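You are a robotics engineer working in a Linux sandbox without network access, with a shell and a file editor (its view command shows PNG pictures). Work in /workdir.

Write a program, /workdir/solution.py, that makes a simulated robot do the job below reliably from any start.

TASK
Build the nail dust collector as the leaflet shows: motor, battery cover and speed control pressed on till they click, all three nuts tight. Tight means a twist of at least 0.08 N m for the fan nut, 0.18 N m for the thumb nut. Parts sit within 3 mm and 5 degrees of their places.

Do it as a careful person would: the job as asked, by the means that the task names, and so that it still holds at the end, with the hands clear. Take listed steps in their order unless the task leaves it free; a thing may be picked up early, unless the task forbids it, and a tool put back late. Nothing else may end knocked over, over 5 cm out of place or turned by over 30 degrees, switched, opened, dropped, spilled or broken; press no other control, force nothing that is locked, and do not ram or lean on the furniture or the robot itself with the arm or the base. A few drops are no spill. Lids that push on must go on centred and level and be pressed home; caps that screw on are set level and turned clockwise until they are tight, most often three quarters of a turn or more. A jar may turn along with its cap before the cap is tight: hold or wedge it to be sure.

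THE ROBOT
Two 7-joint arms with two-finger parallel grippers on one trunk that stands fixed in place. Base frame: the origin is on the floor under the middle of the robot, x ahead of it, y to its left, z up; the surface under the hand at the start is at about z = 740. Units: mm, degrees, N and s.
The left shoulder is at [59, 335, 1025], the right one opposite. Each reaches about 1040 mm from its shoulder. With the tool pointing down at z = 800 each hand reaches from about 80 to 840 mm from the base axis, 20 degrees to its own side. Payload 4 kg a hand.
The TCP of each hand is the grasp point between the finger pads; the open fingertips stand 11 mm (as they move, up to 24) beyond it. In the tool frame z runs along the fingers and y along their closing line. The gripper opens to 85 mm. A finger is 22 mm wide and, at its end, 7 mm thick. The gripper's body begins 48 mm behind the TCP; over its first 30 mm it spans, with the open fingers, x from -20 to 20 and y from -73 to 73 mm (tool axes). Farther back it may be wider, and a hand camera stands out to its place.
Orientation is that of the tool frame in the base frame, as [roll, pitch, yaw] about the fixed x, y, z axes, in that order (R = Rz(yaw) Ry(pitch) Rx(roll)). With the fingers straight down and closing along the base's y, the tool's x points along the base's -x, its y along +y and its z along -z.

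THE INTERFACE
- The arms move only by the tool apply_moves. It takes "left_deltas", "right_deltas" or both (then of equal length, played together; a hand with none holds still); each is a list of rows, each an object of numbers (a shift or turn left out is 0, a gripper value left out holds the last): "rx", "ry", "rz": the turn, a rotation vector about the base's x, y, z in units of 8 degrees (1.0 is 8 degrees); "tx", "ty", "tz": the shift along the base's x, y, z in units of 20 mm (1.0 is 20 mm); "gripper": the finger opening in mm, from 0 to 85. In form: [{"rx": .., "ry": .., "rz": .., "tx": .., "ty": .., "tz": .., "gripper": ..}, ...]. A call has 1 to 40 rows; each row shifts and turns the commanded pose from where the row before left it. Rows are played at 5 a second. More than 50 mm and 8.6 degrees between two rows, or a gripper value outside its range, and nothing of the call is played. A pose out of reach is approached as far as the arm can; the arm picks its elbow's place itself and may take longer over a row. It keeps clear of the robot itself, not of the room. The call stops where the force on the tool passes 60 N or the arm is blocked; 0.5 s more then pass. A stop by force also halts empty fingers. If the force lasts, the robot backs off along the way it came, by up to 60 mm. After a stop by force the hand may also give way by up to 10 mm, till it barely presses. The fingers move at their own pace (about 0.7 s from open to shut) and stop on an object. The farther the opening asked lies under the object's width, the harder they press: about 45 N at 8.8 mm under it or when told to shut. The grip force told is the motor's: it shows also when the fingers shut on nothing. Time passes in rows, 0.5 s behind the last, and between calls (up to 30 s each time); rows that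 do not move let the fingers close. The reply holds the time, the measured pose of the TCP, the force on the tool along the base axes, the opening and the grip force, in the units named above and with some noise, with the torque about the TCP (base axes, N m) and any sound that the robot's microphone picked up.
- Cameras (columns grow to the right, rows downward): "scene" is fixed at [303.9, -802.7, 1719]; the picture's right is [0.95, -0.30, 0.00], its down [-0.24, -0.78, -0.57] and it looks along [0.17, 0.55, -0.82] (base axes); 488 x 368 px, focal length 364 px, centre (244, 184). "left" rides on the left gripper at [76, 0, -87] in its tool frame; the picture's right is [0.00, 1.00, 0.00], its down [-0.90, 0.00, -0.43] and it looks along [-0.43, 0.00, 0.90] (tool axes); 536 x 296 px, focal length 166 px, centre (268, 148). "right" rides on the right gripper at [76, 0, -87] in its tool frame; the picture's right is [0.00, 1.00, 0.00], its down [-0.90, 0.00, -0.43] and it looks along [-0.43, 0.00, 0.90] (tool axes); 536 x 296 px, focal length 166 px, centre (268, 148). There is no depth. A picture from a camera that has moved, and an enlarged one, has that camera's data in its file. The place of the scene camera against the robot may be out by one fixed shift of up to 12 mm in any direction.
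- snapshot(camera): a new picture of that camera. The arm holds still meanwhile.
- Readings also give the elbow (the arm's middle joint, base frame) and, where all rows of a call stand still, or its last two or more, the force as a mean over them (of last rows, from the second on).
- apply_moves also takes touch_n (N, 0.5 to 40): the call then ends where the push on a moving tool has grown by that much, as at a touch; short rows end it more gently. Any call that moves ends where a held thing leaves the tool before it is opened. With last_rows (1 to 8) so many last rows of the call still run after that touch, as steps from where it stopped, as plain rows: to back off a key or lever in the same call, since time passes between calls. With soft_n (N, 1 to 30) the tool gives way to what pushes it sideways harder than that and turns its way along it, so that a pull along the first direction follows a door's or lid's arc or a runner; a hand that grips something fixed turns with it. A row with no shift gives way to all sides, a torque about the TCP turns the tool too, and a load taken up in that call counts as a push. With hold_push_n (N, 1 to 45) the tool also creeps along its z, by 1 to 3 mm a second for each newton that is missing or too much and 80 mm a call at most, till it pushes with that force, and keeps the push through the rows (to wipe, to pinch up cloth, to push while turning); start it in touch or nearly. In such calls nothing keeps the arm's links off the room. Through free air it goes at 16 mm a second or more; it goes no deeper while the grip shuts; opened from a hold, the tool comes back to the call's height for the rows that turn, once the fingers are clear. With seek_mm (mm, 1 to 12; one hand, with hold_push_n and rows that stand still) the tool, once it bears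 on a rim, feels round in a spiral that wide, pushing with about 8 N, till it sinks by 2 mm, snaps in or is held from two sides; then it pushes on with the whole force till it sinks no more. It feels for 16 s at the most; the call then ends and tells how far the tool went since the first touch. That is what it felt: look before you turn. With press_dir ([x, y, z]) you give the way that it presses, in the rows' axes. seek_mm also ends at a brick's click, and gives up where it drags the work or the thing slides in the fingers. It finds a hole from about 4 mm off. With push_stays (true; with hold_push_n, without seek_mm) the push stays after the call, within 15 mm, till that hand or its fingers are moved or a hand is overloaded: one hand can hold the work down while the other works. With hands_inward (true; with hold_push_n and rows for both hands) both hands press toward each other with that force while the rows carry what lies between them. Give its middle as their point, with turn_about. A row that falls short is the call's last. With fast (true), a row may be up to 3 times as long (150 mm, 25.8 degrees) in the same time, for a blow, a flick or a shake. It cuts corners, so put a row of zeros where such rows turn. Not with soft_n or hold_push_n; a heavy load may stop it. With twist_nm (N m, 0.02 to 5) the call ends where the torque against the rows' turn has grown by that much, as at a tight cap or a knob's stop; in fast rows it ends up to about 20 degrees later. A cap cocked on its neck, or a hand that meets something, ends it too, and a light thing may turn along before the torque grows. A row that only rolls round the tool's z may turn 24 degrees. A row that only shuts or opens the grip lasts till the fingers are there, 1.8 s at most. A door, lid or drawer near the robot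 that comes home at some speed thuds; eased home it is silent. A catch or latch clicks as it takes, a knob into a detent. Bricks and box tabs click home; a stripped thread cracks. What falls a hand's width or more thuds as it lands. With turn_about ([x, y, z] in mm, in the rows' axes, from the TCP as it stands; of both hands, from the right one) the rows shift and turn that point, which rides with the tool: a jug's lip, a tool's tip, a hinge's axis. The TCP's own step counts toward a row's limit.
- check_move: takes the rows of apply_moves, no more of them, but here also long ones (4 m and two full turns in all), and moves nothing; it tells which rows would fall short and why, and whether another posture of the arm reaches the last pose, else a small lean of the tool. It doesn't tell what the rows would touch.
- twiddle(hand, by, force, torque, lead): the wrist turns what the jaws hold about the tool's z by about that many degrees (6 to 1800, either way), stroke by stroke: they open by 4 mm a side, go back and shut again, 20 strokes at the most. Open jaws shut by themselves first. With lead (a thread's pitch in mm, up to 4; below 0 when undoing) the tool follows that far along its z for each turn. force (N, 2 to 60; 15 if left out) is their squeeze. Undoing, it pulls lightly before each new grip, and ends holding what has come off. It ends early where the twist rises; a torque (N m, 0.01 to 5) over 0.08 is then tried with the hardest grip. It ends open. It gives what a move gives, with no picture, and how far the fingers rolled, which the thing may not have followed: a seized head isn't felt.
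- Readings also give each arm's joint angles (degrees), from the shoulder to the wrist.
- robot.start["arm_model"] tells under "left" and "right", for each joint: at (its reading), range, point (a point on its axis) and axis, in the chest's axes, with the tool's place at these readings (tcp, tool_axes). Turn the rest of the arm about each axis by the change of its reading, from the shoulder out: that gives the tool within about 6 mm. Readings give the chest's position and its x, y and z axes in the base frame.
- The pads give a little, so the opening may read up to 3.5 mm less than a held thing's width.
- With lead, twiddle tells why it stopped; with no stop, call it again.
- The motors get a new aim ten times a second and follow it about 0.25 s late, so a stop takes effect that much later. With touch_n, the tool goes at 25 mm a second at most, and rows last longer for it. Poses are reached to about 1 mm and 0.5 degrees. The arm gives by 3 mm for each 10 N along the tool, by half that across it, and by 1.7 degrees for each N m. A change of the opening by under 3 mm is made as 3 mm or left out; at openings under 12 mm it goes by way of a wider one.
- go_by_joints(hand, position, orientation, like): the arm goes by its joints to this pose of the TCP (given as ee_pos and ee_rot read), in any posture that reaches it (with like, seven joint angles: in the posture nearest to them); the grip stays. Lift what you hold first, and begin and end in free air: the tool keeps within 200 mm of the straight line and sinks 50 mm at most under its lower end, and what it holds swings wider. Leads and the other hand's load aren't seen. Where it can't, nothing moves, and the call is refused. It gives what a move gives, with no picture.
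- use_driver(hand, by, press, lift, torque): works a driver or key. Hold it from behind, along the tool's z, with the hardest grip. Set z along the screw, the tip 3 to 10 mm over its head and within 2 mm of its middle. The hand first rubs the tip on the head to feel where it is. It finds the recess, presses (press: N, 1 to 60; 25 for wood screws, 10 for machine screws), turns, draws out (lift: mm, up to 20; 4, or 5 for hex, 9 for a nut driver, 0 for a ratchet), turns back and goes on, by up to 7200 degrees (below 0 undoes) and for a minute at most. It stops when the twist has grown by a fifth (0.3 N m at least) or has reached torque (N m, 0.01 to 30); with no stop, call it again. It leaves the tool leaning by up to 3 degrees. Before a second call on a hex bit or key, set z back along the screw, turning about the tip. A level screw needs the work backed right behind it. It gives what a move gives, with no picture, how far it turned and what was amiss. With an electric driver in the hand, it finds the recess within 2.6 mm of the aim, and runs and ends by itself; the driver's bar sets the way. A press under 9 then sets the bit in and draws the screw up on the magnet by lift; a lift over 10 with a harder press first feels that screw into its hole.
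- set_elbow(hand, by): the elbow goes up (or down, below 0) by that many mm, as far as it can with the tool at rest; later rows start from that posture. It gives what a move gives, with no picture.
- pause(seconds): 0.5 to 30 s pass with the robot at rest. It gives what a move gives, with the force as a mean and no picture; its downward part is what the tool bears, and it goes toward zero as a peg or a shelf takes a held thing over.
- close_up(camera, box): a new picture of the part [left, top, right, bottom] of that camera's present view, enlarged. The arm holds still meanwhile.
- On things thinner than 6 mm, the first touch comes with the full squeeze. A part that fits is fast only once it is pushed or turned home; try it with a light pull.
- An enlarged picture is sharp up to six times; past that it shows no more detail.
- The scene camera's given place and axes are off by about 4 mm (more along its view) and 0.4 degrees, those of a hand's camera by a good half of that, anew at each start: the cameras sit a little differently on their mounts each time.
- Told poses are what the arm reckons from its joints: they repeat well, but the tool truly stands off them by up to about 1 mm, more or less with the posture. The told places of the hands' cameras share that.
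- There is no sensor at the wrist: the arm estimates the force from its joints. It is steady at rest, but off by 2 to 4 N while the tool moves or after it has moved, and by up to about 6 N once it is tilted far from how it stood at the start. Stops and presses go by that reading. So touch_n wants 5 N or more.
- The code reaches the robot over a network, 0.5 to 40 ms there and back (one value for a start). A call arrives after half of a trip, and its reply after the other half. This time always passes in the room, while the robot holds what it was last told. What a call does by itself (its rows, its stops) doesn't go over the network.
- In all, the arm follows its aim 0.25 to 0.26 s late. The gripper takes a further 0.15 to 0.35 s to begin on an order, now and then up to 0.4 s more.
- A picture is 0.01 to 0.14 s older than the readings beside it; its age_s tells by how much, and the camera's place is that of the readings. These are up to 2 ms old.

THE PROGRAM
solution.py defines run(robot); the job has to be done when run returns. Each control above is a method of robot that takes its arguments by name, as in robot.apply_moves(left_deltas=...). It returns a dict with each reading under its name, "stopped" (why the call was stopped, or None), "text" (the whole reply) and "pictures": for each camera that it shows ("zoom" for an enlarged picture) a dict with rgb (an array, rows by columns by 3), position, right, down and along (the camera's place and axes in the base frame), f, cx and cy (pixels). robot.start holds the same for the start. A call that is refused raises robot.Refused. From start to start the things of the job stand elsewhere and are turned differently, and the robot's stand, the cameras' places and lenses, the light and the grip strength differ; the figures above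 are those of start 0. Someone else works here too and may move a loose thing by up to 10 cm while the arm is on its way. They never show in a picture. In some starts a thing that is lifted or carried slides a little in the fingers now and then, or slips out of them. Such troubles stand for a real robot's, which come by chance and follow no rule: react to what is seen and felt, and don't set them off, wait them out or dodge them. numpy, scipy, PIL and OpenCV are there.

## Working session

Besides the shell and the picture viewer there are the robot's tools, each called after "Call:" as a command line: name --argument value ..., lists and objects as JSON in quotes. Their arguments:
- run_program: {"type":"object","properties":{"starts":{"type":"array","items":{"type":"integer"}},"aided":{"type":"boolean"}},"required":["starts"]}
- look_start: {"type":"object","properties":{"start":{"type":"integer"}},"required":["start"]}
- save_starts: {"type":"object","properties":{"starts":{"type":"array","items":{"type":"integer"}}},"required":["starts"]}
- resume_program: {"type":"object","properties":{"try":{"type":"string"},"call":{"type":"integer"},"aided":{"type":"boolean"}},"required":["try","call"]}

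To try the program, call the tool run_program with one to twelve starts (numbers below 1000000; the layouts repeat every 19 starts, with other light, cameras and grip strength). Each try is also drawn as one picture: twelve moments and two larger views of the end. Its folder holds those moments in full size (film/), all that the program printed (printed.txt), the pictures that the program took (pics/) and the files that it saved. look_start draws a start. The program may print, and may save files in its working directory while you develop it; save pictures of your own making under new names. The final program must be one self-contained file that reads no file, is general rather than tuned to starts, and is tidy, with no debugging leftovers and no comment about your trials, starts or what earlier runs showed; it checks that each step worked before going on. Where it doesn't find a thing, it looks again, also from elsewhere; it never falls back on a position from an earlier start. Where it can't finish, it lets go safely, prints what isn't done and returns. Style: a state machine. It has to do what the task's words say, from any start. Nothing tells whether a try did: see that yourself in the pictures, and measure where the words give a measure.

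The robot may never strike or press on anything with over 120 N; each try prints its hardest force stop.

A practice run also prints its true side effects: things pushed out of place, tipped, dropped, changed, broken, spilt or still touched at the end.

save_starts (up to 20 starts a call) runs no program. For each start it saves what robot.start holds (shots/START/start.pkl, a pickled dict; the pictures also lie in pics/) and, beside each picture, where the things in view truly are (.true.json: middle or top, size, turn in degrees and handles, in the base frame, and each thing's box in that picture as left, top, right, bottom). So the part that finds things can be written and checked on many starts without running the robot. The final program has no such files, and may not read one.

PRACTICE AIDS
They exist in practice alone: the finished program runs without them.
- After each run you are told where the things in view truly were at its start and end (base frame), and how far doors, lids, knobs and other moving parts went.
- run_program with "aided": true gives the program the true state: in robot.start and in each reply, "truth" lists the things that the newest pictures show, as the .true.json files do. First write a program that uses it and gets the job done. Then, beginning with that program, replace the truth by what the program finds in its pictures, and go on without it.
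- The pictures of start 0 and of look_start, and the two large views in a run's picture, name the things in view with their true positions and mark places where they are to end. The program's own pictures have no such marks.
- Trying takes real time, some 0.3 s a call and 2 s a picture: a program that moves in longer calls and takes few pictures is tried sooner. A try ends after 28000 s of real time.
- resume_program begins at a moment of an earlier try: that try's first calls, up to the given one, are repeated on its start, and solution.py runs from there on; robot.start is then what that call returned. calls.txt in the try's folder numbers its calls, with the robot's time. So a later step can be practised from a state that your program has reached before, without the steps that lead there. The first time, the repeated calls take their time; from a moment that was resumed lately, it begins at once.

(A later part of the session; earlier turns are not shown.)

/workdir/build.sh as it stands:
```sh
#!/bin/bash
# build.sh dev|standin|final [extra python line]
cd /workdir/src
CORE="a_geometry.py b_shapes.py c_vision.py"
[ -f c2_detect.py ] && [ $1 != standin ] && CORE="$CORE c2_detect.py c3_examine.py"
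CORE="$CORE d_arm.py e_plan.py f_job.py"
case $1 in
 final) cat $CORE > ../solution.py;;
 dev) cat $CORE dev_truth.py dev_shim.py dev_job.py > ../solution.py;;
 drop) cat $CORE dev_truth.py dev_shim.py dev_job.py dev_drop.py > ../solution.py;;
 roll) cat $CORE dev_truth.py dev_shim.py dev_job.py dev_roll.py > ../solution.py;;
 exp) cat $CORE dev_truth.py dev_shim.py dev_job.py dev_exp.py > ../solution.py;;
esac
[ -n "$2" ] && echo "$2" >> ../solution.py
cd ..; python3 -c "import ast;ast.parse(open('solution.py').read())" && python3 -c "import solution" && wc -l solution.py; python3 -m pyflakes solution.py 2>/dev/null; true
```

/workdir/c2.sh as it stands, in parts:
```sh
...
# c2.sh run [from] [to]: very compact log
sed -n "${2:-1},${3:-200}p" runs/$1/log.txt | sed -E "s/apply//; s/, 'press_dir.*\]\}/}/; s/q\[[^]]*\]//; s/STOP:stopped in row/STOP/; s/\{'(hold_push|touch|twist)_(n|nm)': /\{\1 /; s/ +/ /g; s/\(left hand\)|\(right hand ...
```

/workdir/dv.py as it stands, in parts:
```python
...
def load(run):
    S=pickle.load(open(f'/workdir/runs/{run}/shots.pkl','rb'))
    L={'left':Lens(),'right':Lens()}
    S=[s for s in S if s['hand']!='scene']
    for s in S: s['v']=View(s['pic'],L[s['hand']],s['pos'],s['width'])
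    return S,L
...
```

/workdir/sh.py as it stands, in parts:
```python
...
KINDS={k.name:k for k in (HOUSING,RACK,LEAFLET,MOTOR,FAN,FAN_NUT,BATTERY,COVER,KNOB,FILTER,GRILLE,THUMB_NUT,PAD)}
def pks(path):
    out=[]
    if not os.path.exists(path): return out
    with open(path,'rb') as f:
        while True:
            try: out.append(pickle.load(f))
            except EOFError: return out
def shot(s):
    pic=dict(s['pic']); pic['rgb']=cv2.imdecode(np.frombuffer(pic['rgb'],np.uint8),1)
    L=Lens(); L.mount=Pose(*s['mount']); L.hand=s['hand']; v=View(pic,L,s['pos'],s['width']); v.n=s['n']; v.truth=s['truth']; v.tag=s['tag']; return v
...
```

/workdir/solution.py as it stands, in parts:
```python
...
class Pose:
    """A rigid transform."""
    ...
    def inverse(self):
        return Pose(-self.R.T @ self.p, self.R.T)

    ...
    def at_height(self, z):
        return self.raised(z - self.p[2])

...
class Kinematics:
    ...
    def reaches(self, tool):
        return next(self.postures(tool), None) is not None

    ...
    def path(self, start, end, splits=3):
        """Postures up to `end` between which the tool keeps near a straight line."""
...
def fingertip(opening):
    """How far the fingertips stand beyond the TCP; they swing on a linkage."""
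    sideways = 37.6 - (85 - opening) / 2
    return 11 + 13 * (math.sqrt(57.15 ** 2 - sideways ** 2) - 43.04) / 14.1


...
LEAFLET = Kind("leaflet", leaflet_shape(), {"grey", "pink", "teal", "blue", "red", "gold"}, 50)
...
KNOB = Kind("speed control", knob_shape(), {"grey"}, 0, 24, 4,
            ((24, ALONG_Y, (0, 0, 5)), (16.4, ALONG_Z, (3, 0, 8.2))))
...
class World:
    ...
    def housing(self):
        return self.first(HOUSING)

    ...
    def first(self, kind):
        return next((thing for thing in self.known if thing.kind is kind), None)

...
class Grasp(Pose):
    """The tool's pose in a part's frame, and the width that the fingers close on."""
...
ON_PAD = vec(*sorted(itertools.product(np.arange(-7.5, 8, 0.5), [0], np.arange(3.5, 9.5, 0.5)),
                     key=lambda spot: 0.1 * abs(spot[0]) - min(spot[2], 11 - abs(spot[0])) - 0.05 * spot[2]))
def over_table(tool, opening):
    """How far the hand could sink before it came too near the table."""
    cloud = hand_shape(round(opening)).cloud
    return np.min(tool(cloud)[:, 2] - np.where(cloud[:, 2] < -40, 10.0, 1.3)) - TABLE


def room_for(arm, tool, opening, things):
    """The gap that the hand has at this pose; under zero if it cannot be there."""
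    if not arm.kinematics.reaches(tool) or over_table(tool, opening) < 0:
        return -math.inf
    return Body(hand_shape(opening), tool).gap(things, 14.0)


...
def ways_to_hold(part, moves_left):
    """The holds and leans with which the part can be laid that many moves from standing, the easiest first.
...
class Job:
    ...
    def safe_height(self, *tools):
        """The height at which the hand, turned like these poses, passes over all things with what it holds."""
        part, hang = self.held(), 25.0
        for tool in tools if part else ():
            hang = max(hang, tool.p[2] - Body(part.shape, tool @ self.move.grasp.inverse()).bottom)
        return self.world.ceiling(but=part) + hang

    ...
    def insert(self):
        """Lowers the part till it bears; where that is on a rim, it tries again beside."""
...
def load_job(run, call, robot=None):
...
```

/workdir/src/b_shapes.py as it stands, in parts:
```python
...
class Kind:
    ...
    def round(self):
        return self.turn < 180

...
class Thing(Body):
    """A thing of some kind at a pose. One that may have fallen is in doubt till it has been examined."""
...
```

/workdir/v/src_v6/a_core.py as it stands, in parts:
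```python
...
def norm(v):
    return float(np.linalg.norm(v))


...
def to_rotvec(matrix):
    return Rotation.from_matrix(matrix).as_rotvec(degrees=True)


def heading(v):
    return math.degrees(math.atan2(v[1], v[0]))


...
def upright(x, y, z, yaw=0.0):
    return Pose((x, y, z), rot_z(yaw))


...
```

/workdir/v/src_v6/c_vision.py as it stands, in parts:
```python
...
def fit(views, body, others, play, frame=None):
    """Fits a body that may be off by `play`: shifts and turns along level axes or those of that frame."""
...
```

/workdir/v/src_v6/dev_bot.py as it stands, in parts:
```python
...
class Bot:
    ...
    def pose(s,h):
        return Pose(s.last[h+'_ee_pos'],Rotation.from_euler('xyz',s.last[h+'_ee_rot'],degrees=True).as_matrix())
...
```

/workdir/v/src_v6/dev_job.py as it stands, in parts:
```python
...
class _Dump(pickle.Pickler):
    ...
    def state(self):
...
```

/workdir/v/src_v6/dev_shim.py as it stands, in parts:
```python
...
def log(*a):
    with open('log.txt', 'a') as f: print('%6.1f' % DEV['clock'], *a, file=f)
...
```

```bash
cd /workdir && grep -E "DROP|MADE|MOVE.*cover|SUSPECT|TROUBLE|left the tool" runs/047_start63/log.txt | sed -E "s/apply//; s/ +/ /g" | cut -c1-220; echo; grep -E "DROP|MADE|MOVE.*speed|SUSPECT" runs/047_start61/log.txt | head -5| sed -E "s/apply//; s/ +/ /g" | cut -c1-220; echo; grep -E "DROP" runs/047_start56/log.txt runs/047_start60/log.txt
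```

```text
 595.8 MOVE right battery cover final from [ 738.2 -561.8 740. ] lean 0 > 0 w 34 tilt 0 > 0 cpu 0.1
 617.2 DROP battery cover lean 75 at [ 703.2 -452.3 920.3]
 657.2 MADE battery cover ['v66', 'v67', 'v68'] guess [ 706. -334.2 756.5] t0 -> [ 707. -334.1 756.5] t180 | truth e1.1 t180 z[740.0, 773.0] cpu 4
 657.2 MOVE right battery cover to [ 581.6 -461.1 781. ] from [ 707. -334.1 773. ] lean 30 > 60 w 34 tilt 180 > 90 cpu 3.1
 683.0 #398 r 6r d(0.0 0.0 141.6 rz0) -> [ 710.2 -300. 900.3] yaw 83.6 ln 29.8 F [ 0.9 -0.4 1.2] Mz -0.25 w 24.5/0 STOP:stopped in row 5 (right hand): the held thing left the tool; the comma 
 683.0 !! TROUBLE Slipped the part slipped out of the fingers
 716.8 MADE battery cover ['v73', 'v74', 'v75'] guess [ 724.9 -293.9 756.5] t0 -> [ 729.7 -293.8 761.4] t72 | truth e0.8 t107 z[740.0, 782.0] cpu 5
 716.8 MOVE right battery cover to [ 679.1 -463.6 781. ] from [ 714.1 -292.3 756.3] lean 45 > 48 w 33 tilt 72 > 90 cpu 1.2
 794.7 MADE battery cover ['v81', 'v82', 'v83'] guess [ 670.8 -477.9 781. ] t90 -> [ 670.3 -477.9 781. ] t90 | truth e1.5 t90 z[740.0, 822.0] cpu 3
 794.7 MOVE right battery cover to [ 670.8 -502.9 740. ] from [ 662.1 -492.2 781. ] lean 42 > 48 w 34 tilt 90 > 0 cpu 0.8
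 827.7 #472 r go_by -> [ 702. -510.9 935.4] yaw 7.6 ln 56.3 F [ 1.4 -1.5 -0.8] Mz -0.25 w 24.5/0 q[ 4 44 -1 90 80 51 -69] STOP:stopped (right hand): the held thing left the tool; the commanded pose heard: thud 
 827.7 !! TROUBLE Slipped the part slipped out of the fingers
 863.0 SUSPECT battery cover None
 869.2 SUSPECT battery cover None
 879.1 SUSPECT battery cover None
 887.0 SUSPECT battery cover None
 899.5 SUSPECT battery cover None
 911.0 SUSPECT battery cover None
 921.9 SUSPECT battery cover None
 934.9 SUSPECT battery cover None
 934.9 !! TROUBLE Trouble the battery cover was not found
 961.6 SUSPECT battery cover None
 981.6 SUSPECT battery cover None
 990.7 SUSPECT battery cover None
 997.9 SUSPECT battery cover None
1009.2 SUSPECT battery cover None
1018.7 SUSPECT battery cover None
1027.6 SUSPECT battery cover None
1039.2 SUSPECT battery cover None
1039.2 !! TROUBLE Trouble the battery cover was not found

 709.0 MOVE right speed control final from [ 422.3 -272.5 740. ] lean 0 > 0 w 24 tilt 0 > 0 cpu 0.3
 729.2 DROP speed control lean 36.0 at [ 473.8 -263.2 909.3]
 761.7 MADE speed control ['v83', 'v84', 'v85'] guess [ 546. -248.6 748.2] t0 -> [ 545.6 -246.4 752. ] t90 | truth e0.6 t88 z[735.0, 768.0] cpu 4
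 841.9 MADE speed control ['v91', 'v92', 'v93'] guess [ 549.1 -244.9 748.2] t0 -> [ 545.6 -246.2 751.9] t90 | truth e0.5 t88 z[735.0, 768.0] cpu 4
 923.4 MADE speed control ['v99', 'v100', 'v101'] guess [ 548.5 -242.9 748.2] t0 -> [ 545.4 -246.3 751.8] t90 | truth e0.7 t88 z[735.0, 768.0] cpu 4

runs/047_start56/log.txt: 674.6 DROP battery cover lean 60 at [ 484.3 -239.2  918.8]
runs/047_start60/log.txt: 672.4 DROP battery cover lean 40 at [ 625.2 -389.4  919. ]
runs/047_start60/log.txt: 964.3 DROP speed control lean 75 at [370.8  25.8 908.9]
```

```bash
cd /workdir && for n in 398 472; do grep -B9 -E "#$n " runs/047_start63/log.txt | sed -E "s/apply//; s/ +/ /g; s/0\.0 /0 /g; s/^ ?[0-9.]+ #/#/" | cut -c1-170; echo; done; cat > t_59.py <<'EOF'
import os, sys
os.system('./build.sh dev >/dev/null'); os.chdir('/tmp'); sys.path.insert(0,'/workdir')
from solution import *
job, name = load_job('047_start59', 1454); print(name)
m = job.move; k = m.arm.kinematics; t = m.part.pose @ m.grasp
print(k.shoulder, t.p, t.yaw, k.reaches(t), [k.reaches(t.at_height(z)) for z in range(780, 920, 20)], job.safe_height(), job.world.first(LEAFLET).pose.p)
EOF
python3 t_59.py
```

```text
#390 r 3r d(0 0 0 rz0) -> [ 710.8 -300.2 820.4] yaw 83.5 ln 29.8 F [-0.4 -1.2 1.9] Mz -0.11 w 46.2/0 
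 674.0 FIT battery cover v70 sup 0.82 seen 0.71 d [-0.26, 0.41, 0.0] [0.0, 0.0, -0.0] at [ 706.7 -333.7 773. ] yaw -96.6 | truth-fit [-0.7, -0.3, -0.5] tilt 180 yaw 174.0
#392 r 4r d(-0.3 0.4 -15.0 rz-0) {'touch_n': 10} -> [ 710.9 -300.2 805.1] yaw 83.5 ln 29.9 F [ 0.3 -1. 1.4] Mz -0.13 w 46.2/0 
#393 r 8r d(0 0 -36.0 rz0) {'touch_n': 10} -> [ 710.9 -300.5 768.6] yaw 83.5 ln 29.9 F [ 0.1 -1.9 0.8] Mz -0.21 w 46.2/0 
#394 r 2r d(0 0 0 rz0) g24 -> [ 710.8 -300.4 768.6] yaw 83.6 ln 29.9 F [-0.3 -1.7 0.5] Mz -0.20 w 34.3/42 
#395 r 3r d(0 0 0 rz0) -> [ 710.8 -300.4 768.6] yaw 83.5 ln 29.9 F [-0.3 -1.7 0.5] Mz -0.20 w 34.3/42 
 680.4 FIT inhand battery cover v71 sup 0.84 seen 0.64 d [-0.23, -0.19, -0.07] [0.0, 0.1, -0.0] at [ 706.8 -333.8 773.1] yaw -96.6 | truth-fit [-0.8, -0.2, 0.4] tilt 180 
#397 r 3r d(0 0 36.0 rz0) -> [ 710.2 -300.1 804.5] yaw 83.6 ln 29.8 F [ 0.7 -1.1 -1.1] Mz -0.25 w 34.3/42 
 681.6 == CARRY @397 6 battery cover
#398 r 6r d(0 0 141.6 rz0) -> [ 710.2 -300. 900.3] yaw 83.6 ln 29.8 F [ 0.9 -0.4 1.2] Mz -0.25 w 24.5/0 STOP:stopped in row 5 (right hand): the held thing left the tool; 

#464 r 4r d(-0.4 -0.6 -15.0 rz-0) {'touch_n': 10} -> [ 676.3 -466.2 853.2] yaw 59.9 ln 42.1 F [ 0.1 -0.4 -0.1] Mz -0.34 w 46.2/0 
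#465 r 13r d(0 0 -61.9 rz0) {'touch_n': 10} -> [ 676.1 -466.2 790.4] yaw 59.9 ln 42.1 F [ 0.4 -0.4 0.4] Mz -0.13 w 46.2/0 
#466 r 2r d(0 0 0 rz0) g24 -> [ 676.2 -466.1 790.5] yaw 59.9 ln 42.1 F [ 0.4 -0.5 1. ] Mz -0.13 w 34.3/42 
#467 r 3r d(0 0 0 rz0) -> [ 676.2 -466.1 790.5] yaw 59.9 ln 42.1 F [ 0.3 -0.5 0.9] Mz -0.12 w 34.3/43 
 815.8 FIT inhand battery cover v86 sup 0.65 seen 0.15 d [-0.07, -0.03, -0.82] [-0.0, 0.1, -0.0] at [ 661.3 -492. 781.6] yaw -13.0 | truth-fit [-0.5, 0.7, -0.6] tilt 90 y
#469 r 6r d(0 0 61.9 rz0) -> [ 675.8 -466.1 853. ] yaw 59.9 ln 42.1 F [ 1.3 -1.2 -1. ] Mz -0.30 w 34.3/42 
 817.6 == CARRY @469 6 battery cover
#470 r 3r d(0 0 69.3 rz0) -> [ 676.3 -466.2 921.4] yaw 56.7 ln 41.2 F [-0.1 0.1 -0.7] Mz -0.35 w 34.3/43 
#471 r go_by -> [ 669.2 -482.8 921.6] yaw 11.4 ln 67.2 F [ 0.7 0.7 -1.7] Mz -0.23 w 34.3/42 q[ 14 52 3 88 77 68 -64] 
#472 r go_by -> [ 702. -510.9 935.4] yaw 7.6 ln 56.3 F [ 1.4 -1.5 -0.8] Mz -0.25 w 24.5/0 q[ 4 44 -1 90 80 51 -69] STOP:stopped (right hand): the held thing left the tool

resume
[  59.8 -330.1 1024.8] [398.5 298.5 780.7] 89.84123328926154 True [True, True, True, True, False, False, False] 897.0 [696.7  17.9 740. ]
```

```bash
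cd /workdir && awk '/== INSERT @[0-9]+ 1 /{f=1} f' runs/047_start57/log.txt | grep -v "4r d(.* -4\|rz0) {'touch_n': 10}" | head -16 | sed -E "s/apply//; s/, 'press_dir.*\]\}/}/; s/ +/ /g; s/0\.0 /0 /g; s/^ ?[0-9.]+ #/#/" | cut -c1-190; echo ...; grep -E "FIT.*(fan wheel)|SLIDE fan wheel|MOVE.*wheel|TROUBLE.*wheel" runs/047_start57/log.txt | sed -E "s/ +/ /g" | cut -c1-200
```

```text
 292.1 == INSERT @156 1 fan wheel
#158 l 3r d(0 0 0 rz0) -> [ 591.2 -115.9 837.6] yaw -44.9 ln 0 F [-1.7 0.2 -1. ] Mz -0.05 w 28.8/43 
 296.6 FIT inhand fan wheel v31 sup 0.26 seen 0.69 d [1.05, 0.04, 2.16] [0.0, 1.3, -0.0] at [ 592.1 -117. 804.3] yaw -14.9 | truth-fit [-1.2, 0.2, -2.6] tilt 0 yaw -112.0 z [802.0, 819.0]
 296.6 FIT inhand fan wheel v31 sup 0.28 seen 0.69 d [-0.19, 0.09, 4.35] [-0.0, 0.5, -0.0] at [ 590.9 -115.8 802.1] yaw -14.9 | truth-fit [-0.1, -0.8, -0.4] tilt 0 yaw -112.0 z [802.0, 819.0
 296.6 SLIDE fan wheel True [1.05, 0.04, 2.16] [0.0, 1.3, -0.0]
#162 l 17r d(0 0 -42.0 rz0) {'touch_n': 7} -> [ 591. -115.6 799.7] yaw -44.9 ln 0 F [-1.5 2.1 -0.2] Mz 0.11 w 28.8/43 STOP:stopped in row 14 (left hand): the force on the tool changed by as 
#163 l 7r d(0 0 0 rz0) {'hold_push_n': 14} -> [ 590.7 -115.4 799.7] yaw -44.9 ln 0.7 F [-0.6 1.4 14.7] Mz 0.18 w 28.8/43 
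#164 l 5r d(0 0 41.1 rz0) -> [ 587.7 -112.4 827.4] yaw -44.9 ln 0.1 F [-0.7 0.9 -1.9] Mz -0.06 w 28.8/43 
#167 l 17r d(0 0 -42.0 rz0) {'touch_n': 7} -> [ 591.2 -116.1 822.9] yaw -44.9 ln 0.1 F [-0.2 1.6 -1.3] Mz 0.09 w 28.8/43 STOP:stopped in row 4 (left hand): the force on the tool changed by a
#168 l 2r d(0 0 10.6 rz0) -> [ 590.9 -116. 834.8] yaw -44.9 ln 0.2 F [ 0.1 1. -1.3] Mz -0.15 w 28.8/43 
#171 l 17r d(0 0 -42.0 rz0) {'touch_n': 7} -> [ 590.4 -114.9 812.3] yaw -44.9 ln 0.3 F [-0.8 0.8 1. ] Mz 0.09 w 28.8/43 STOP:stopped in row 9 (left hand): the force on the tool changed by as
#172 l 7r d(0 0 0 rz0) {'hold_push_n': 14} -> [ 589.4 -114.6 800.8] yaw -44.9 ln 0.7 F [ 2.3 -3. 2. ] Mz 0.04 w 28.8/42 
#176 l 17r d(0 0 -42.0 rz0) {'touch_n': 7} -> [ 588.9 -114.5 824.2] yaw -44.9 ln 0.2 F [-2.8 0.6 -0.9] Mz 0.04 w 28.8/43 STOP:stopped in row 4 (left hand): the force on the tool changed by a
#177 l 1r d(0 0 9.3 rz0) -> [ 588.9 -114.5 833.3] yaw -44.9 ln 0 F [-1.4 0.5 -1.7] Mz -0.01 w 28.8/43 
#180 l 17r d(0 0 -42.0 rz0) {'touch_n': 7} -> [ 589. -115.4 824.3] yaw -44.9 ln 0.1 F [-1.5 2.1 -0.3] Mz -0.03 w 28.8/43 STOP:stopped in row 4 (left hand): the force on the tool changed by a
#181 l 1r d(0 0 9.2 rz0) -> [ 588.5 -114.8 832.7] yaw -44.9 ln 0.1 F [-1.9 0.4 -1.6] Mz -0.05 w 28.8/43 
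...
 267.9 MOVE left fan wheel final from [488.1 205.6 740. ] lean 0 > 0 w 30 tilt 0 > 0 cpu 0.4
 279.4 FIT fan wheel v28 sup 0.93 seen 0.85 d [0.32, 0.35, 0.0] [0.0, 0.0, -0.1] at [488.4 206. 740. ] yaw 9.7 | truth-fit [0.6, -0.2, -0.4] tilt 0 yaw -99.0 z [740.0, 757.0]
 284.5 FIT inhand fan wheel v29 sup 0.89 seen 0.70 d [-0.03, 0.04, -0.31] [0.0, 0.1, -0.0] at [488.4 206.4 740.3] yaw 9.6 | truth-fit [1.5, -0.6, 0.3] tilt 0 yaw -98.0 z [740.0, 757.0]
 296.6 FIT inhand fan wheel v31 sup 0.26 seen 0.69 d [1.05, 0.04, 2.16] [0.0, 1.3, -0.0] at [ 592.1 -117. 804.3] yaw -14.9 | truth-fit [-1.2, 0.2, -2.6] tilt 0 yaw -112.0 z [802.0, 819.0]
 296.6 FIT inhand fan wheel v31 sup 0.28 seen 0.69 d [-0.19, 0.09, 4.35] [-0.0, 0.5, -0.0] at [ 590.9 -115.8 802.1] yaw -14.9 | truth-fit [-0.1, -0.8, -0.4] tilt 0 yaw -112.0 z [802.0, 819.0]
 296.6 SLIDE fan wheel True [1.05, 0.04, 2.16] [0.0, 1.3, -0.0]
 365.8 !! TROUBLE Trouble the fan wheel did not go in
 379.8 FIT inhand fan wheel v33 sup 0.19 seen 0.69 d [1.51, 0.25, 2.87] [0.0, -0.5, -0.0] at [482.4 225.3 760.1] yaw 14.8 | truth-fit [-0.5, 0.5, -2.5] tilt 9 yaw -83.0 z [747.0, 786.0]
 379.8 FIT inhand fan wheel v33 sup 0.28 seen 0.69 d [2.91, 0.02, 4.53] [0.0, -7.5, 0.0] at [480.1 226.2 758.8] yaw 15.0 | truth-fit [0.8, -0.0, -1.2] tilt 9 yaw -83.0 z [747.0, 786.0]
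 379.8 SLIDE fan wheel True [1.51, 0.25, 2.87] [0.0, -0.5, -0.0]
 387.0 MOVE left fan wheel final from [481.1 225.8 740. ] lean 0 > 0 w 30 tilt 0 > 0 cpu 0.4
 414.4 MOVE left fan wheel final from [480.3 225.8 740. ] lean 0 > 0 w 30 tilt 0 > 0 cpu 0.4
 431.4 FIT fan wheel v39 sup 0.07 seen 0.87 d [-0.72, -5.93, 0.0] [-0.0, 0.0, 7.6] at [479.5 219.8 740. ] yaw -18.3 | truth-fit [-48.8, -48.5, -0.4] tilt 0 yaw -81.0 z [740.0, 757.0]
 431.4 !! TROUBLE Trouble the fan wheel was not where it had been seen
 462.9 MOVE left fan wheel final from [430. 172.3 740. ] lean 0 > 0 w 30 tilt 0 > 0 cpu 0.4
 480.4 FIT fan wheel v45 sup 0.92 seen 0.87 d [-0.07, 0.23, 0.0] [0.0, 0.0, -0.1] at [430. 172.5 740. ] yaw 27.1 | truth-fit [1.0, -0.4, -0.4] tilt 0 yaw -81.0 z [740.0, 757.0]
 485.7 FIT inhand fan wheel v46 sup 0.35 seen 0.68 d [0.21, -0.01, -0.19] [0.0, -0.3, 0.0] at [430.1 172.7 740.2] yaw 27.2 | truth-fit [1.8, -0.6, 0.4] tilt 0 yaw -86.0 z [740.0, 757.0]
 498.3 FIT inhand fan wheel v48 sup 0.39 seen 0.68 d [-0.21, 0.11, 0.23] [-0.0, -0.3, 0.0] at [ 585.2 -111.8 806.3] yaw 1.9 | truth-fit [0.7, -0.5, 0.3] tilt 0 yaw -111.0 z [806.0, 824.0]
 498.3 FIT inhand fan wheel v48 sup 0.40 seen 0.68 d [-0.18, 0.11, 0.3] [-0.0, -0.6, 0.0] at [ 585.1 -111.7 806.2] yaw 1.9 | truth-fit [0.7, -0.5, 0.4] tilt 0 yaw -111.0 z [806.0, 824.0]
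 498.3 SLIDE fan wheel False [-0.21, 0.11, 0.23] [-0.0, -0.3, 0.0]
 509.2 FIT fan wheel v50 sup 0.80 seen 0.98 d [-0.3, -0.42, 0.0] [0.0, 0.0, -4.3] at [ 585.6 -112. 764. ] yaw -2.5 | truth-fit [0.3, -0.4, 0.6] tilt 0 yaw -111.0 z [764.0, 781.0]
```

```bash
cd /workdir && cat t_plan.py | head -60; grep -E "== PLAN" runs/047_start61/log.txt | tail -3; sed -n '/^def hand_shape/,/^def /p' src/b_shapes.py | head -40; sed -n '/^def housing_shape/,/^def /p' src/b_shapes.py
```

```text
from dv import *
for _f in ('d_arm','e_plan'): exec(compile(open(f'/workdir/src/{_f}.py').read(),_f,'exec'))
class R: pass
def truths(k):
    TT={}
    for c in ('scene','right','left'):
        for t in json.load(open(f'/workdir/shots/{k}/pics/000_{c}.true.json'))['things']: TT[(t['name'],tuple(t['centre']))]=t
    return [t for t in TT.values() if t['name'] in NAMES]
EXTRA={5:[],11:[],13:[],17:[]}
def world_of(k):
    w=World()
    for t in truths(k):
        th=Thing(NAMES[t['name']],true_pose(t))
        w.known.append(th)
    w.area=ConvexHull(np.vstack([t.cloud[:,:2] for t in w.things()]))
    w.calibrated=True; w.known.append(Thing(LEAFLET,upright(*(w.housing.pose.p+vec(198,-25,0)))))
    return w
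if __name__=='__main__':
  for k in map(int,sys.argv[1:]):
    r=R(); r.start=pickle.load(open(f'shots/{k}/start.pkl','rb')); arms=[Arm(r,h,Ear()) for h in HANDS]
    w=world_of(k); last=None; out=[]; t0=time.time(); n=0
    while w.done<len(STEPS):
        if not [t for t in w.loose if t.kind is w.step.kind]: out.append('('+w.step.kind.name+' unseen)'); w.done+=1; continue
        m=plan_move(w,arms,last); n+=1
        if m is None or n>4: out.append('**FAIL '+w.step.kind.name); w.done+=1; n=0; continue
        last=m.arm; T=m.part.pose@m.grasp
        if m.final:
            out.append('%s%s%.0f'%(m.part.kind.name[:3],m.arm.name[0].upper(),room_for(m.arm,T,m.grasp.opening,w.things(but=m.part)))+('/%.1f'%room_for(m.arm,w.housing.pose@m.goal.raised(w.step.rest)@m.grasp,round(m.part.kind.width+6),w.things(but=m.part)) if k==0 else '')); w.known.remove(m.part); w.done+=1; n=0
        else:
            out.append('[%s %s lean %.0f>%.0f w%.0f room %.0f to %.0f,%.0f]'%(m.part.kind.name,m.arm.name[0].upper(),180-T.tilt,180-(m.goal@m.grasp).tilt,m.grasp.width,room_for(m.arm,T,m.grasp.opening,w.things(but=m.part)),*m.goal.p[:2])); m.part.pose=m.goal
    print(k,'%.0fs'%(time.time()-t0),' '.join(out))
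1411.6 == PLAN @808 7 speed control
1468.1 == PLAN @840 7 speed control
1494.0 == PLAN @850 7 speed control
def hand_shape(opening):
    """The gripper with its camera and wrist, in the tool frame."""
    shape, tip, half = Shape(), fingertip(opening), opening / 2
    for side in (1, -1):
        def section(half_x, inner, outer):
            return rectangle(half_x, (outer - inner) / 2, (0, side * (half + (inner + outer) / 2)))
        shape.block((section(11, 0, 7), tip), (section(11, 0, 14), tip - 35))
        shape.block((section(14, 0, 14), tip - 35), (section(19, 0, 32), tip - 45),
                    (section(19, 0, 32), -48))
    shape.prism(rectangle(20, 61 + opening / 7), -78, -48)
    shape.prism(ring(46, 8), -310, -78)
    return shape.prism(rectangle(33, 28, (70, 0)), -130, -86, opaque=False)


def housing_shape():
def housing_shape():
    """Origin under the chamber's middle, x to the back, the deck toward -y."""
    shape = Shape(5.0)
    for side in (1, -1):
        shape.prism(rectangle(3.2, 86, (side * 71.8, 0)), 0, 83)
        shape.prism(rectangle(75, 8.1, (0, side * 77.9)), 0, 83)
        shape.prism(ring(2.7, 6, (0, side * 78)), 83, 96.5).circle(2.2, 96.5, (0, side * 78))
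        shape.prism(ring(3, 6, (-102, side * 50)), 52, 62.5).circle(2.8, 62.5, (-102, side * 50))
    shape.prism(rectangle(75, 86), 0, 6)
    shape.prism(rectangle(75, 35, (0, -121)), 0, 42)
    shape.prism(rectangle(25, 86, (-100, 0)), 0, 52)
    shape.prism(rectangle(37.3, 13.25, (24, -124)), 42, 48)
    shape.loop(rectangle(75, 86), 82.6, 8).loop(rectangle(68.6, 69.8), 82.6, 4)
    shape.line((-66, -156, 41.6), (66, -156, 41.6))
    shape.line((-125, -77, 51.6), (-125, 77, 51.6))
    for side in (1, -1):
        shape.line((side * 75, -147, 41.6), (side * 75, -94, 41.6))
        shape.line((-116, side * 86, 51.6), (-83, side * 86, 51.6))
    shape.loop(rectangle(37.3, 13.25, (24, -124)), 47.6, 3)
    for x in (0, 24, 48):
        shape.circle(9.4, 47.4, (x, -124))
    return shape


def motor_shape():
```

```bash
cd /workdir && python3 - <<'EOF'
import glob,re,numpy as np
rows=[]
for f in sorted(glob.glob('runs/0*/log.txt')):
    run=f.split('/')[1]
    if int(run[:3])<26: continue
    L=open(f).read().splitlines(); hs=None; part=None; frm=None; state=None
    for i,l in enumerate(L):
        m=re.search(r'(?:FIT +housing|CALIB).*?(?:at )?\[ *([-\d.]+) +([-\d.]+) +740\. *\]',l)
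        if m: hs=np.array([float(m.group(1)),float(m.group(2))])
        m=re.search(r'MOVE \w+ (.*?) (final|to).*from \[ *([-\d.]+) +([-\d.]+)',l)
        if m: part=m.group(1); frm=np.array([float(m.group(3)),float(m.group(4))])
        m=re.search(r'== (\w+)',l)
        if m: state=m.group(1)
        if 'TROUBLE Slipped the part' in l and hs is not None and frm is not None:
            c=next(x for x in L[i-1::-1] if ' #' in x); m=re.search(r'-> \[ *([-\d.]+) +([-\d.]+) +([-\d.]+)',c)
            p=np.array(list(map(float,m.groups())))
            done=[x for x in L if x.split()[1:2]==['END']]
            print(run[:3]+'/'+run.split('start')[1], part[:12].ljust(12), state[:6], 'go' if 'go_by' in c else 'ap', 'moved %3.0f'%np.linalg.norm(p[:2]-frm), 'z %3.0f'%(p[2]-740), 'rel', (p[:2]-hs).round().astype(int), done[0].split()[-1] if done else '')
EOF
```

```text
026/11 filter       CARRY go moved 128 z 174 rel [ -11 -118] 9
026/2 battery      CARRY ap moved   1 z 162 rel [128  58] 5
026/4 fan motor    CARRY go moved 239 z 154 rel [-90 156] 13
026/6 filter       GRASP ap moved   1 z  55 rel [-231 -268] 14
026/6 wrist pad    CARRY go moved 213 z 179 rel [ -77 -237] 14
028/22 filter       CARRY go moved  99 z 178 rel [-100 -178] 14
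028/23 thumb nut    CARRY ap moved   2 z 118 rel [-222   32] 12
028/31 filter       CARRY ap moved   0 z 169 rel [ -89 -348] 14
028/32 grille       CARRY ap moved   2 z 161 rel [ 59 345] 11
028/32 thumb nut    CARRY ap moved   2 z 129 rel [113 -62] 11
028/36 battery      CARRY go moved 121 z 218 rel [-45  80] 5
029/32 fan motor    GRASP ap moved   0 z  71 rel [  6 227] 2
029/32 fan nut      CARRY ap moved 260 z 158 rel [143 217] 2
029/4 fan motor    INSERT ap moved 143 z  97 rel [1 0] 4
030/38 fan motor    SET_DO ap moved 559 z 133 rel [   8 -445] 14
030/38 filter       CARRY ap moved   1 z 170 rel [ -44 -328] 14
030/40 battery      CARRY ap moved   2 z 185 rel [ 124 -256] 14
030/40 thumb nut    CARRY ap moved   2 z 107 rel [-187  -47] 14
030/40 thumb nut    CARRY go moved  19 z 160 rel [-186   30] 14
030/41 battery      SET_DO ap moved 298 z 109 rel [-133  226] 14
030/41 speed contro CARRY ap moved   1 z  70 rel [-173   -5] 14
030/41 wrist pad    CARRY go moved  34 z 173 rel [  44 -519] 14
030/43 filter       CARRY ap moved   0 z 170 rel [-104 -239] 13
030/43 thumb nut    CARRY go moved  41 z 160 rel [-171  150] 13
030/43 thumb nut    CARRY ap moved   0 z 141 rel [-185  154] 13
030/43 thumb nut    CARRY ap moved   1 z 143 rel [-213 -286] 13
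030/43 wrist pad    CARRY ap moved   1 z 173 rel [ -76 -426] 13
030/43 wrist pad    CARRY go moved  97 z 212 rel [  -3 -202] 13
030/46 thumb nut    GRASP ap moved   0 z  42 rel [-129  170] 14
047/59 fan motor    CARRY ap moved   1 z 161 rel [-92 240] 13
047/59 battery      GRASP ap moved   0 z  95 rel [   1 -199] 13
047/63 battery cove CARRY ap moved  34 z 160 rel [ 118 -234] 6
047/63 battery cove CARRY go moved  44 z 195 rel [ 110 -445] 6
```

```bash
cd /workdir && grep -E "== PLAN|MADE" runs/047_start61/log.txt | sed -n '/MADE/,$p' | head -3 | cut -c1-100; cat > t_61.py <<'EOF'
import os, sys, time
os.system('./build.sh dev >/dev/null'); os.chdir('/tmp'); sys.path.insert(0,'/workdir')
import solution as S
from solution import *
job, name = load_job('047_start61', int(sys.argv[1])); print(name)
w = job.world; part = w.first(KNOB); print(w.housing.pose.inverse()(part.middle), part.pose.R[:,2], part.in_doubt)
things = w.things(but=part)
for extra in (12, 8, 5):
  for ml in (0, 1):
    best = []
    for arm in job.arms:
        for drawback, width, point, R, attitude in ways_to_hold(part, ml):
            at_tips, spots = Pose(point - R[:, 2] * fingertip(width), R), ON_PAD
            for tool in (part.pose @ at_tips, attitude @ at_tips):
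                spots = spots[over_table(tool, width) + spots @ tool.R[2] > 0]
            for s in spots[::12]:
                g = Grasp(at_tips(s), R, width); tool = part.pose @ g
                best.append((round(float(room_for(arm, tool, round(width + extra), things)), 1), arm.name, width, round(180 - tool.tilt), s.tolist()))
    print(extra, ml, sorted(best)[-2:])
EOF
python3 t_61.py $(grep -E "== PLAN|MADE" runs/047_start61/log.txt | sed -n '/MADE/,$p' | sed -n 2p | sed -E 's/.*@([0-9]+).*/\1/')
```

```text
 761.7   MADE speed control ['v83', 'v84', 'v85'] guess [ 546.  -248.6  748.2] t0 -> [ 545.6 -246.4 
 761.7 == PLAN @472 7 speed control
 761.7 == PLAN @472 7 speed control
surveyTraceback (most recent call last):
  File "/workdir/t_61.py", line 6, in <module>
    w = job.world; part = w.first(KNOB); print(w.housing.pose.inverse()(part.middle), part.pose.R[:,2], part.in_doubt)
                                                                        ^^^^^^^^^^^
AttributeError: 'NoneType' object has no attribute 'middle'
```

```bash
cd /workdir && sed -i "s/^job, name = load_job/DEV['first'] = True\njob, name = load_job/" t_61.py && python3 - <<'EOF'
import re
s=open('/workdir/t_61.py').read()
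s=s.replace("job, name = load_job('047_start61', int(sys.argv[1])); print(name)", """import builtins, io
_n = [0]
def load_named(run, call, want):
    blobs = []
    with open('/workdir/runs/%s/jobs.pks' % run, 'rb') as f:
        while True:
            try: blobs.append(pickle.load(f))
            except EOFError: break
    keep = [b for b in blobs if b[0] == call and b[1] == want][:1]
    os.makedirs('/workdir/runs/tmp', exist_ok=True); pickle.dump(keep[0], open('/workdir/runs/tmp/jobs.pks', 'wb'))
    return load_job('tmp', call)
job, name = load_named('047_start61', int(sys.argv[1]), 'plan'); print(name)""")
open('/workdir/t_61.py','w').write(s)
EOF
python3 t_61.py 472; rm -rf runs/tmp
```

```text
plan
[ -93.5 -130.8   12. ] [0.5 0.9 0. ] False
12 0 [(-18.4, 'right', 24, 25, [3.5, 0.0, 4.5]), (-18.4, 'right', 24, 25, [3.5, 0.0, 4.5])]
12 1 [(0.4, 'right', 16.4, 0, [5.5, 0.0, 3.5]), (0.4, 'right', 16.4, 0, [6.5, 0.0, 3.5])]
8 0 [(-16.6, 'right', 24, 25, [3.5, 0.0, 4.5]), (-16.6, 'right', 24, 25, [3.5, 0.0, 4.5])]
8 1 [(0.4, 'right', 16.4, 0, [5.5, 0.0, 3.5]), (0.4, 'right', 16.4, 0, [6.5, 0.0, 3.5])]
5 0 [(-15.3, 'right', 24, 25, [3.5, 0.0, 4.5]), (-15.3, 'right', 24, 25, [3.5, 0.0, 4.5])]
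5 1 [(0.4, 'right', 16.4, 0, [5.5, 0.0, 3.5]), (0.4, 'right', 16.4, 0, [6.5, 0.0, 3.5])]
```

```bash
cd /workdir && sed -n '/^def fit(/,/^def calibrate/p' src/c_vision.py; cat dv.py | head -50; cat t_slide.py | head -30
```

```text
def fit(views, body, others, play, frame=None):
    """Fits a body that may be off by `play`: shifts and turns along level axes or those of that frame."""
    play, frame = vec(*play), frame or body.frame
    free = np.flatnonzero(play)
    sweep = play * vec(1, 1, 1, *[math.radians(body.shape.radius)] * 3)

    def moved(amounts):
        twist = np.zeros(6)
        twist[free] = amounts * play[free]
        pose = frame @ twist_pose(twist) @ frame.inverse() @ body.pose
        return Body(body.shape, Pose(pose.p, orthonormal(pose.R)))

    def measure(amounts, reach):
        found = [Profiles(view, moved(amounts), others, reach) for view in views]
        found = [f for f in found if len(f.points)]
        return found, [f.levers(frame)[:, free] * play[free] for f in found]

    amounts = np.zeros(len(free))
    found, levers = measure(amounts, norm(sweep))
    in_view = sum(len(f.points) for f in found)
    if in_view < 10:
        return Fit(body.pose)
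    grain = max(0.7, found[0].pixel, (np.prod(2 * sweep[free]) / min(14 ** len(free), 8000)) ** (1 / len(free)))
    trials = vec(*itertools.product(*(np.linspace(-1, 1, 2 * round(s / grain) + 1) * (s > grain / 2)
                                      for s in sweep[free])))
    scores = sum(f.scores(trials @ l.T, grain / 2) for f, l in zip(found, levers))
    amounts = trials[np.argmax(scores * (1 - 0.04 * (trials ** 2).mean(1)))]
    for reach in (1.5 * grain, 1.0, 0.6):
        reach = max(reach, 1.2 * found[0].pixel)
        found, levers = measure(amounts, 2 * reach)
        if not found:
            return Fit(body.pose)
        offsets, clear = (np.concatenate(c) for c in zip(*(f.nearest(reach) for f in found)))
        before, levers = amounts, np.vstack(levers)
        amounts = solve(levers, offsets, clear, before, reach / 2)
    left = offsets - levers @ (amounts - before)
    return Fit(moved(amounts).pose, float(np.mean(clear * (np.abs(left) < reach))),
               min(len(left), in_view) / len(body.shape.edges))


def calibrate(views, housing, others):
import sys, pickle, glob, json, time, numpy as np, cv2
from mont import mont
for _f in ('a_geometry','b_shapes','c_vision'):
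    exec(compile(open(f'/workdir/src/{_f}.py').read(),_f,'exec'))
import os
if os.path.exists('/workdir/src/c2_detect.py'): exec(compile(open('/workdir/src/c2_detect.py').read(),'c2','exec'))
exec(compile(open('/workdir/src/c3_examine.py').read(),'c3','exec'))
np.set_printoptions(precision=2,suppress=True,linewidth=170)
exec(open('/workdir/src/dev_truth.py').read())
def load(run):
    S=pickle.load(open(f'/workdir/runs/{run}/shots.pkl','rb'))
    L={'left':Lens(),'right':Lens()}
    S=[s for s in S if s['hand']!='scene']
    for s in S: s['v']=View(s['pic'],L[s['hand']],s['pos'],s['width'])
    return S,L
def draw(v,body,others=(),scale=2,im=None,reach=.8):
    if im is None: im=cv2.resize(v.rgb,None,fx=scale,fy=scale,interpolation=cv2.INTER_CUBIC)
    f=Profiles(v,body,others,2)
    if len(f.points):
        o,c=f.nearest(reach)
        for p,oo,cc in zip((v.project(f.points)+.5)*scale-.5,o,c):
            cv2.circle(im,tuple(np.round(p*8).astype(int).tolist()),9,(0,255,0) if cc>.5 and abs(oo)<max(.6,f.pixel) else (255,0,0) if cc>.5 else (0,128,255),-1,cv2.LINE_AA,3)
    return im
def text(im,t):
    cv2.putText(im,t,(4,18),0,.6,(255,255,0),1,cv2.LINE_AA); return im
def loads(run,own=True):
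    S=[]; L={'left':Lens(),'right':Lens()}
    with open(f'/workdir/runs/{run}/shots.pks','rb') as f:
        while True:
            try: s=pickle.load(f)
            except EOFError: break
            s['pic']['rgb']=cv2.imdecode(np.frombuffer(s['pic']['rgb'],np.uint8),1)
            s['v']=View(s['pic'],L[s['hand']],s['pos'],s['width']); S.append(s)
            if own: L[s['hand']].mount=Pose(*s['mount'])
    return S,L
from sh import *
rows=[]
for run in sys.argv[1:]:
    S=pks(f'runs/{run}/shots.pks'); F=[f for f in pks(f'runs/{run}/fits.pks') if f['frame'] is not None]
    first=None; seenk={}
    for f in F:
        k=KINDS[f['kind']]; v=shot(S[f['n']]); tool=Pose(*f['frame'])
        if f['tag'].startswith('grasp'):
            a=fit([v],Thing(k,Pose(*f['pose'])),[],(1.2,.6,1.2,0,2,0),tool); first=(tool.inverse()@a.pose,a.support,(tool.inverse()@Pose(*f['pose']))); continue
        seenk[k]=seenk.get(k,0)+1
        if seenk[k]>4: continue
        b=fit([v],Thing(k,tool@first[0]),[],(.5,.4,.5,0,1,0),tool); w=fit([v],Thing(k,tool@first[0]),[],(6,.6,6,0,12,0),tool)
        d=tool.inverse()@w.pose@first[0].inverse(); db=tool.inverse()@b.pose@first[0].inverse(); d0=first[0]@first[2].inverse()
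        sims=[fit([v],Thing(k,tool@twist_pose(vec(*t))@first[0]),[],(.5,.4,.5,0,1,0),tool).support for t in ((2,0,0,0,0,0),(0,0,2,0,0,0),(0,0,0,0,4,0))]
        print(run[4:],'%-9s'%k.name[:9],'v%d'%f['n'],f['tag'][:6],'s0 %.2f d0 %.1f/%.1f| s1 %.2f %.1f/%.1f| wide %.2f'%(first[1],norm(d0.p),norm(to_rotvec(d0.R)),b.support,norm(db.p),norm(to_rotvec(db.R)),w.support),d.p[[0,2]].round(1),'%.1f'%to_rotvec(d.R)[1],'sim',np.round(sims,2))
```

```bash
cd /workdir && cat > t_fan.py <<'EOF'
from sh import *
def unspun(v, thing, tool):
    fits = [fit([v], Thing(thing.kind, thing.pose @ upright(0, 0, 0, s)), [], (0, 0, 6, 0, 0, 10), tool) for s in (-17, 0, 17)]
    best = max(fits, key=lambda f: f.support)
    return heading((thing.pose.R.T @ best.pose.R)[:, 0]), best.support
for run in sys.argv[1:]:
    S=pks(f'runs/{run}/shots.pks'); F=[f for f in pks(f'runs/{run}/fits.pks') if f['frame'] is not None and f['kind']=='fan wheel' and f['play'][0]<2]
    for f in F:
        k=KINDS[f['kind']]; v=shot(S[f['n']]); tool=Pose(*f['frame']); t=Thing(k,Pose(*f['pose']))
        s,sup=unspun(v,t,tool); t2=Thing(k,t.pose@upright(0,0,0,s))
        a=fit([v],t2,[],(1.2,.6,1.2,0,2,0),tool); b=fit([v],t2,[],(9,.6,9,0,16,0),tool)
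        d=lambda x: (lambda e:(e.p.round(1).tolist(), round(to_rotvec(e.R)[1],1)))(tool.inverse()@x.pose@t2.pose.inverse()@tool)
        print(run[4:],'v%d'%f['n'],f['tag'][:6],'old %.2f spin %.1f %.2f | near %.2f'%(f['support'],s,sup,a.support),*d(a),'far %.2f'%b.support,*d(b))
EOF
python3 t_fan.py 047_start57 047_start56 047_start58 047_start59 047_start60 047_start61 047_start62 047_start63 | sed 's/np.float64//g'
```

```text
start57 v29 grasp  old 0.89 spin 0.2 0.90 | near 0.90 [-0.0, 0.1, -0.3] 0.1 far 0.90 [0.0, 0.1, -0.4] 0.1
start57 v31 insert old 0.26 spin 10.6 0.83 | near 0.80 [0.5, 0.1, 3.4] -0.0 far 0.83 [-0.1, 0.1, 4.5] -0.2
start57 v33 set_do old 0.19 spin 10.5 0.41 | near 0.45 [0.8, 0.4, 3.0] -1.8 far 0.85 [2.8, 0.0, 5.4] -9.4
start57 v46 grasp  old 0.35 spin -4.6 0.91 | near 0.90 [0.1, 0.2, -0.2] 0.0 far 0.91 [0.1, 0.2, -0.3] 0.0
start57 v48 insert old 0.39 spin -4.4 0.83 | near 0.83 [-0.1, 0.1, 0.0] 0.3 far 0.81 [-0.2, 0.1, 0.1] 0.4
start56 v24 grasp  old 0.78 spin 0.5 0.82 | near 0.81 [-0.3, 0.1, 0.3] 0.2 far 0.81 [-0.3, 0.1, 0.3] 0.2
start56 v26 insert old 0.29 spin 6.3 0.85 | near 0.84 [0.1, 0.1, -0.3] -0.4 far 0.84 [0.2, 0.1, -0.4] -0.4
start58 v24 grasp  old 0.83 spin -0.1 0.83 | near 0.82 [-0.1, 0.2, -0.2] -0.1 far 0.82 [-0.1, 0.2, -0.3] -0.1
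start58 v26 insert old 0.85 spin -0.1 0.83 | near 0.85 [-0.1, -0.0, 0.0] 0.0 far 0.85 [-0.1, -0.0, 0.1] 0.1
start59 v31 grasp  old 0.82 spin 0.2 0.82 | near 0.82 [0.1, 0.1, 0.3] -0.1 far 0.82 [0.1, 0.1, 0.3] -0.1
start59 v33 insert old 0.83 spin 0.1 0.85 | near 0.84 [-0.1, 0.0, 0.1] -0.0 far 0.84 [-0.1, 0.0, 0.2] -0.0
start60 v29 grasp  old 0.81 spin -0.1 0.82 | near 0.81 [0.1, 0.2, -0.1] -0.4 far 0.81 [0.1, 0.2, -0.1] -0.4
start60 v31 insert old 0.85 spin 0.3 0.86 | near 0.87 [-0.1, -0.0, 0.1] 0.2 far 0.87 [-0.1, -0.0, 0.1] 0.2
start61 v29 grasp  old 0.83 spin -0.2 0.83 | near 0.83 [-0.0, 0.1, -0.0] 0.1 far 0.83 [-0.0, 0.1, -0.0] 0.1
start61 v31 insert old 0.76 spin 0.1 0.76 | near 0.76 [-0.2, -0.0, -0.1] 0.1 far 0.76 [-0.2, -0.0, -0.0] 0.1
start62 v40 grasp  old 0.89 spin -0.1 0.88 | near 0.88 [0.2, -0.1, -0.2] -0.3 far 0.88 [0.2, -0.1, -0.3] -0.4
start62 v42 set_do old 0.82 spin -0.2 0.82 | near 0.82 [-0.0, -0.1, 0.0] -0.0 far 0.82 [-0.0, -0.1, 0.1] -0.0
start62 v45 grasp  old 0.85 spin 0.1 0.84 | near 0.85 [0.3, -0.1, -0.2] -0.2 far 0.85 [0.4, -0.1, -0.3] -0.2
start62 v47 insert old 0.83 spin 0.1 0.83 | near 0.83 [-0.1, 0.1, 0.1] -0.1 far 0.83 [-0.1, 0.1, 0.1] -0.2
start63 v24 grasp  old 0.85 spin 0.1 0.85 | near 0.85 [0.2, -0.0, 0.0] -0.3 far 0.85 [0.2, -0.0, 0.0] -0.3
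start63 v26 insert old 0.81 spin 0.3 0.85 | near 0.85 [-0.0, -0.0, 0.2] -0.2 far 0.85 [-0.0, -0.0, 0.2] -0.2
```

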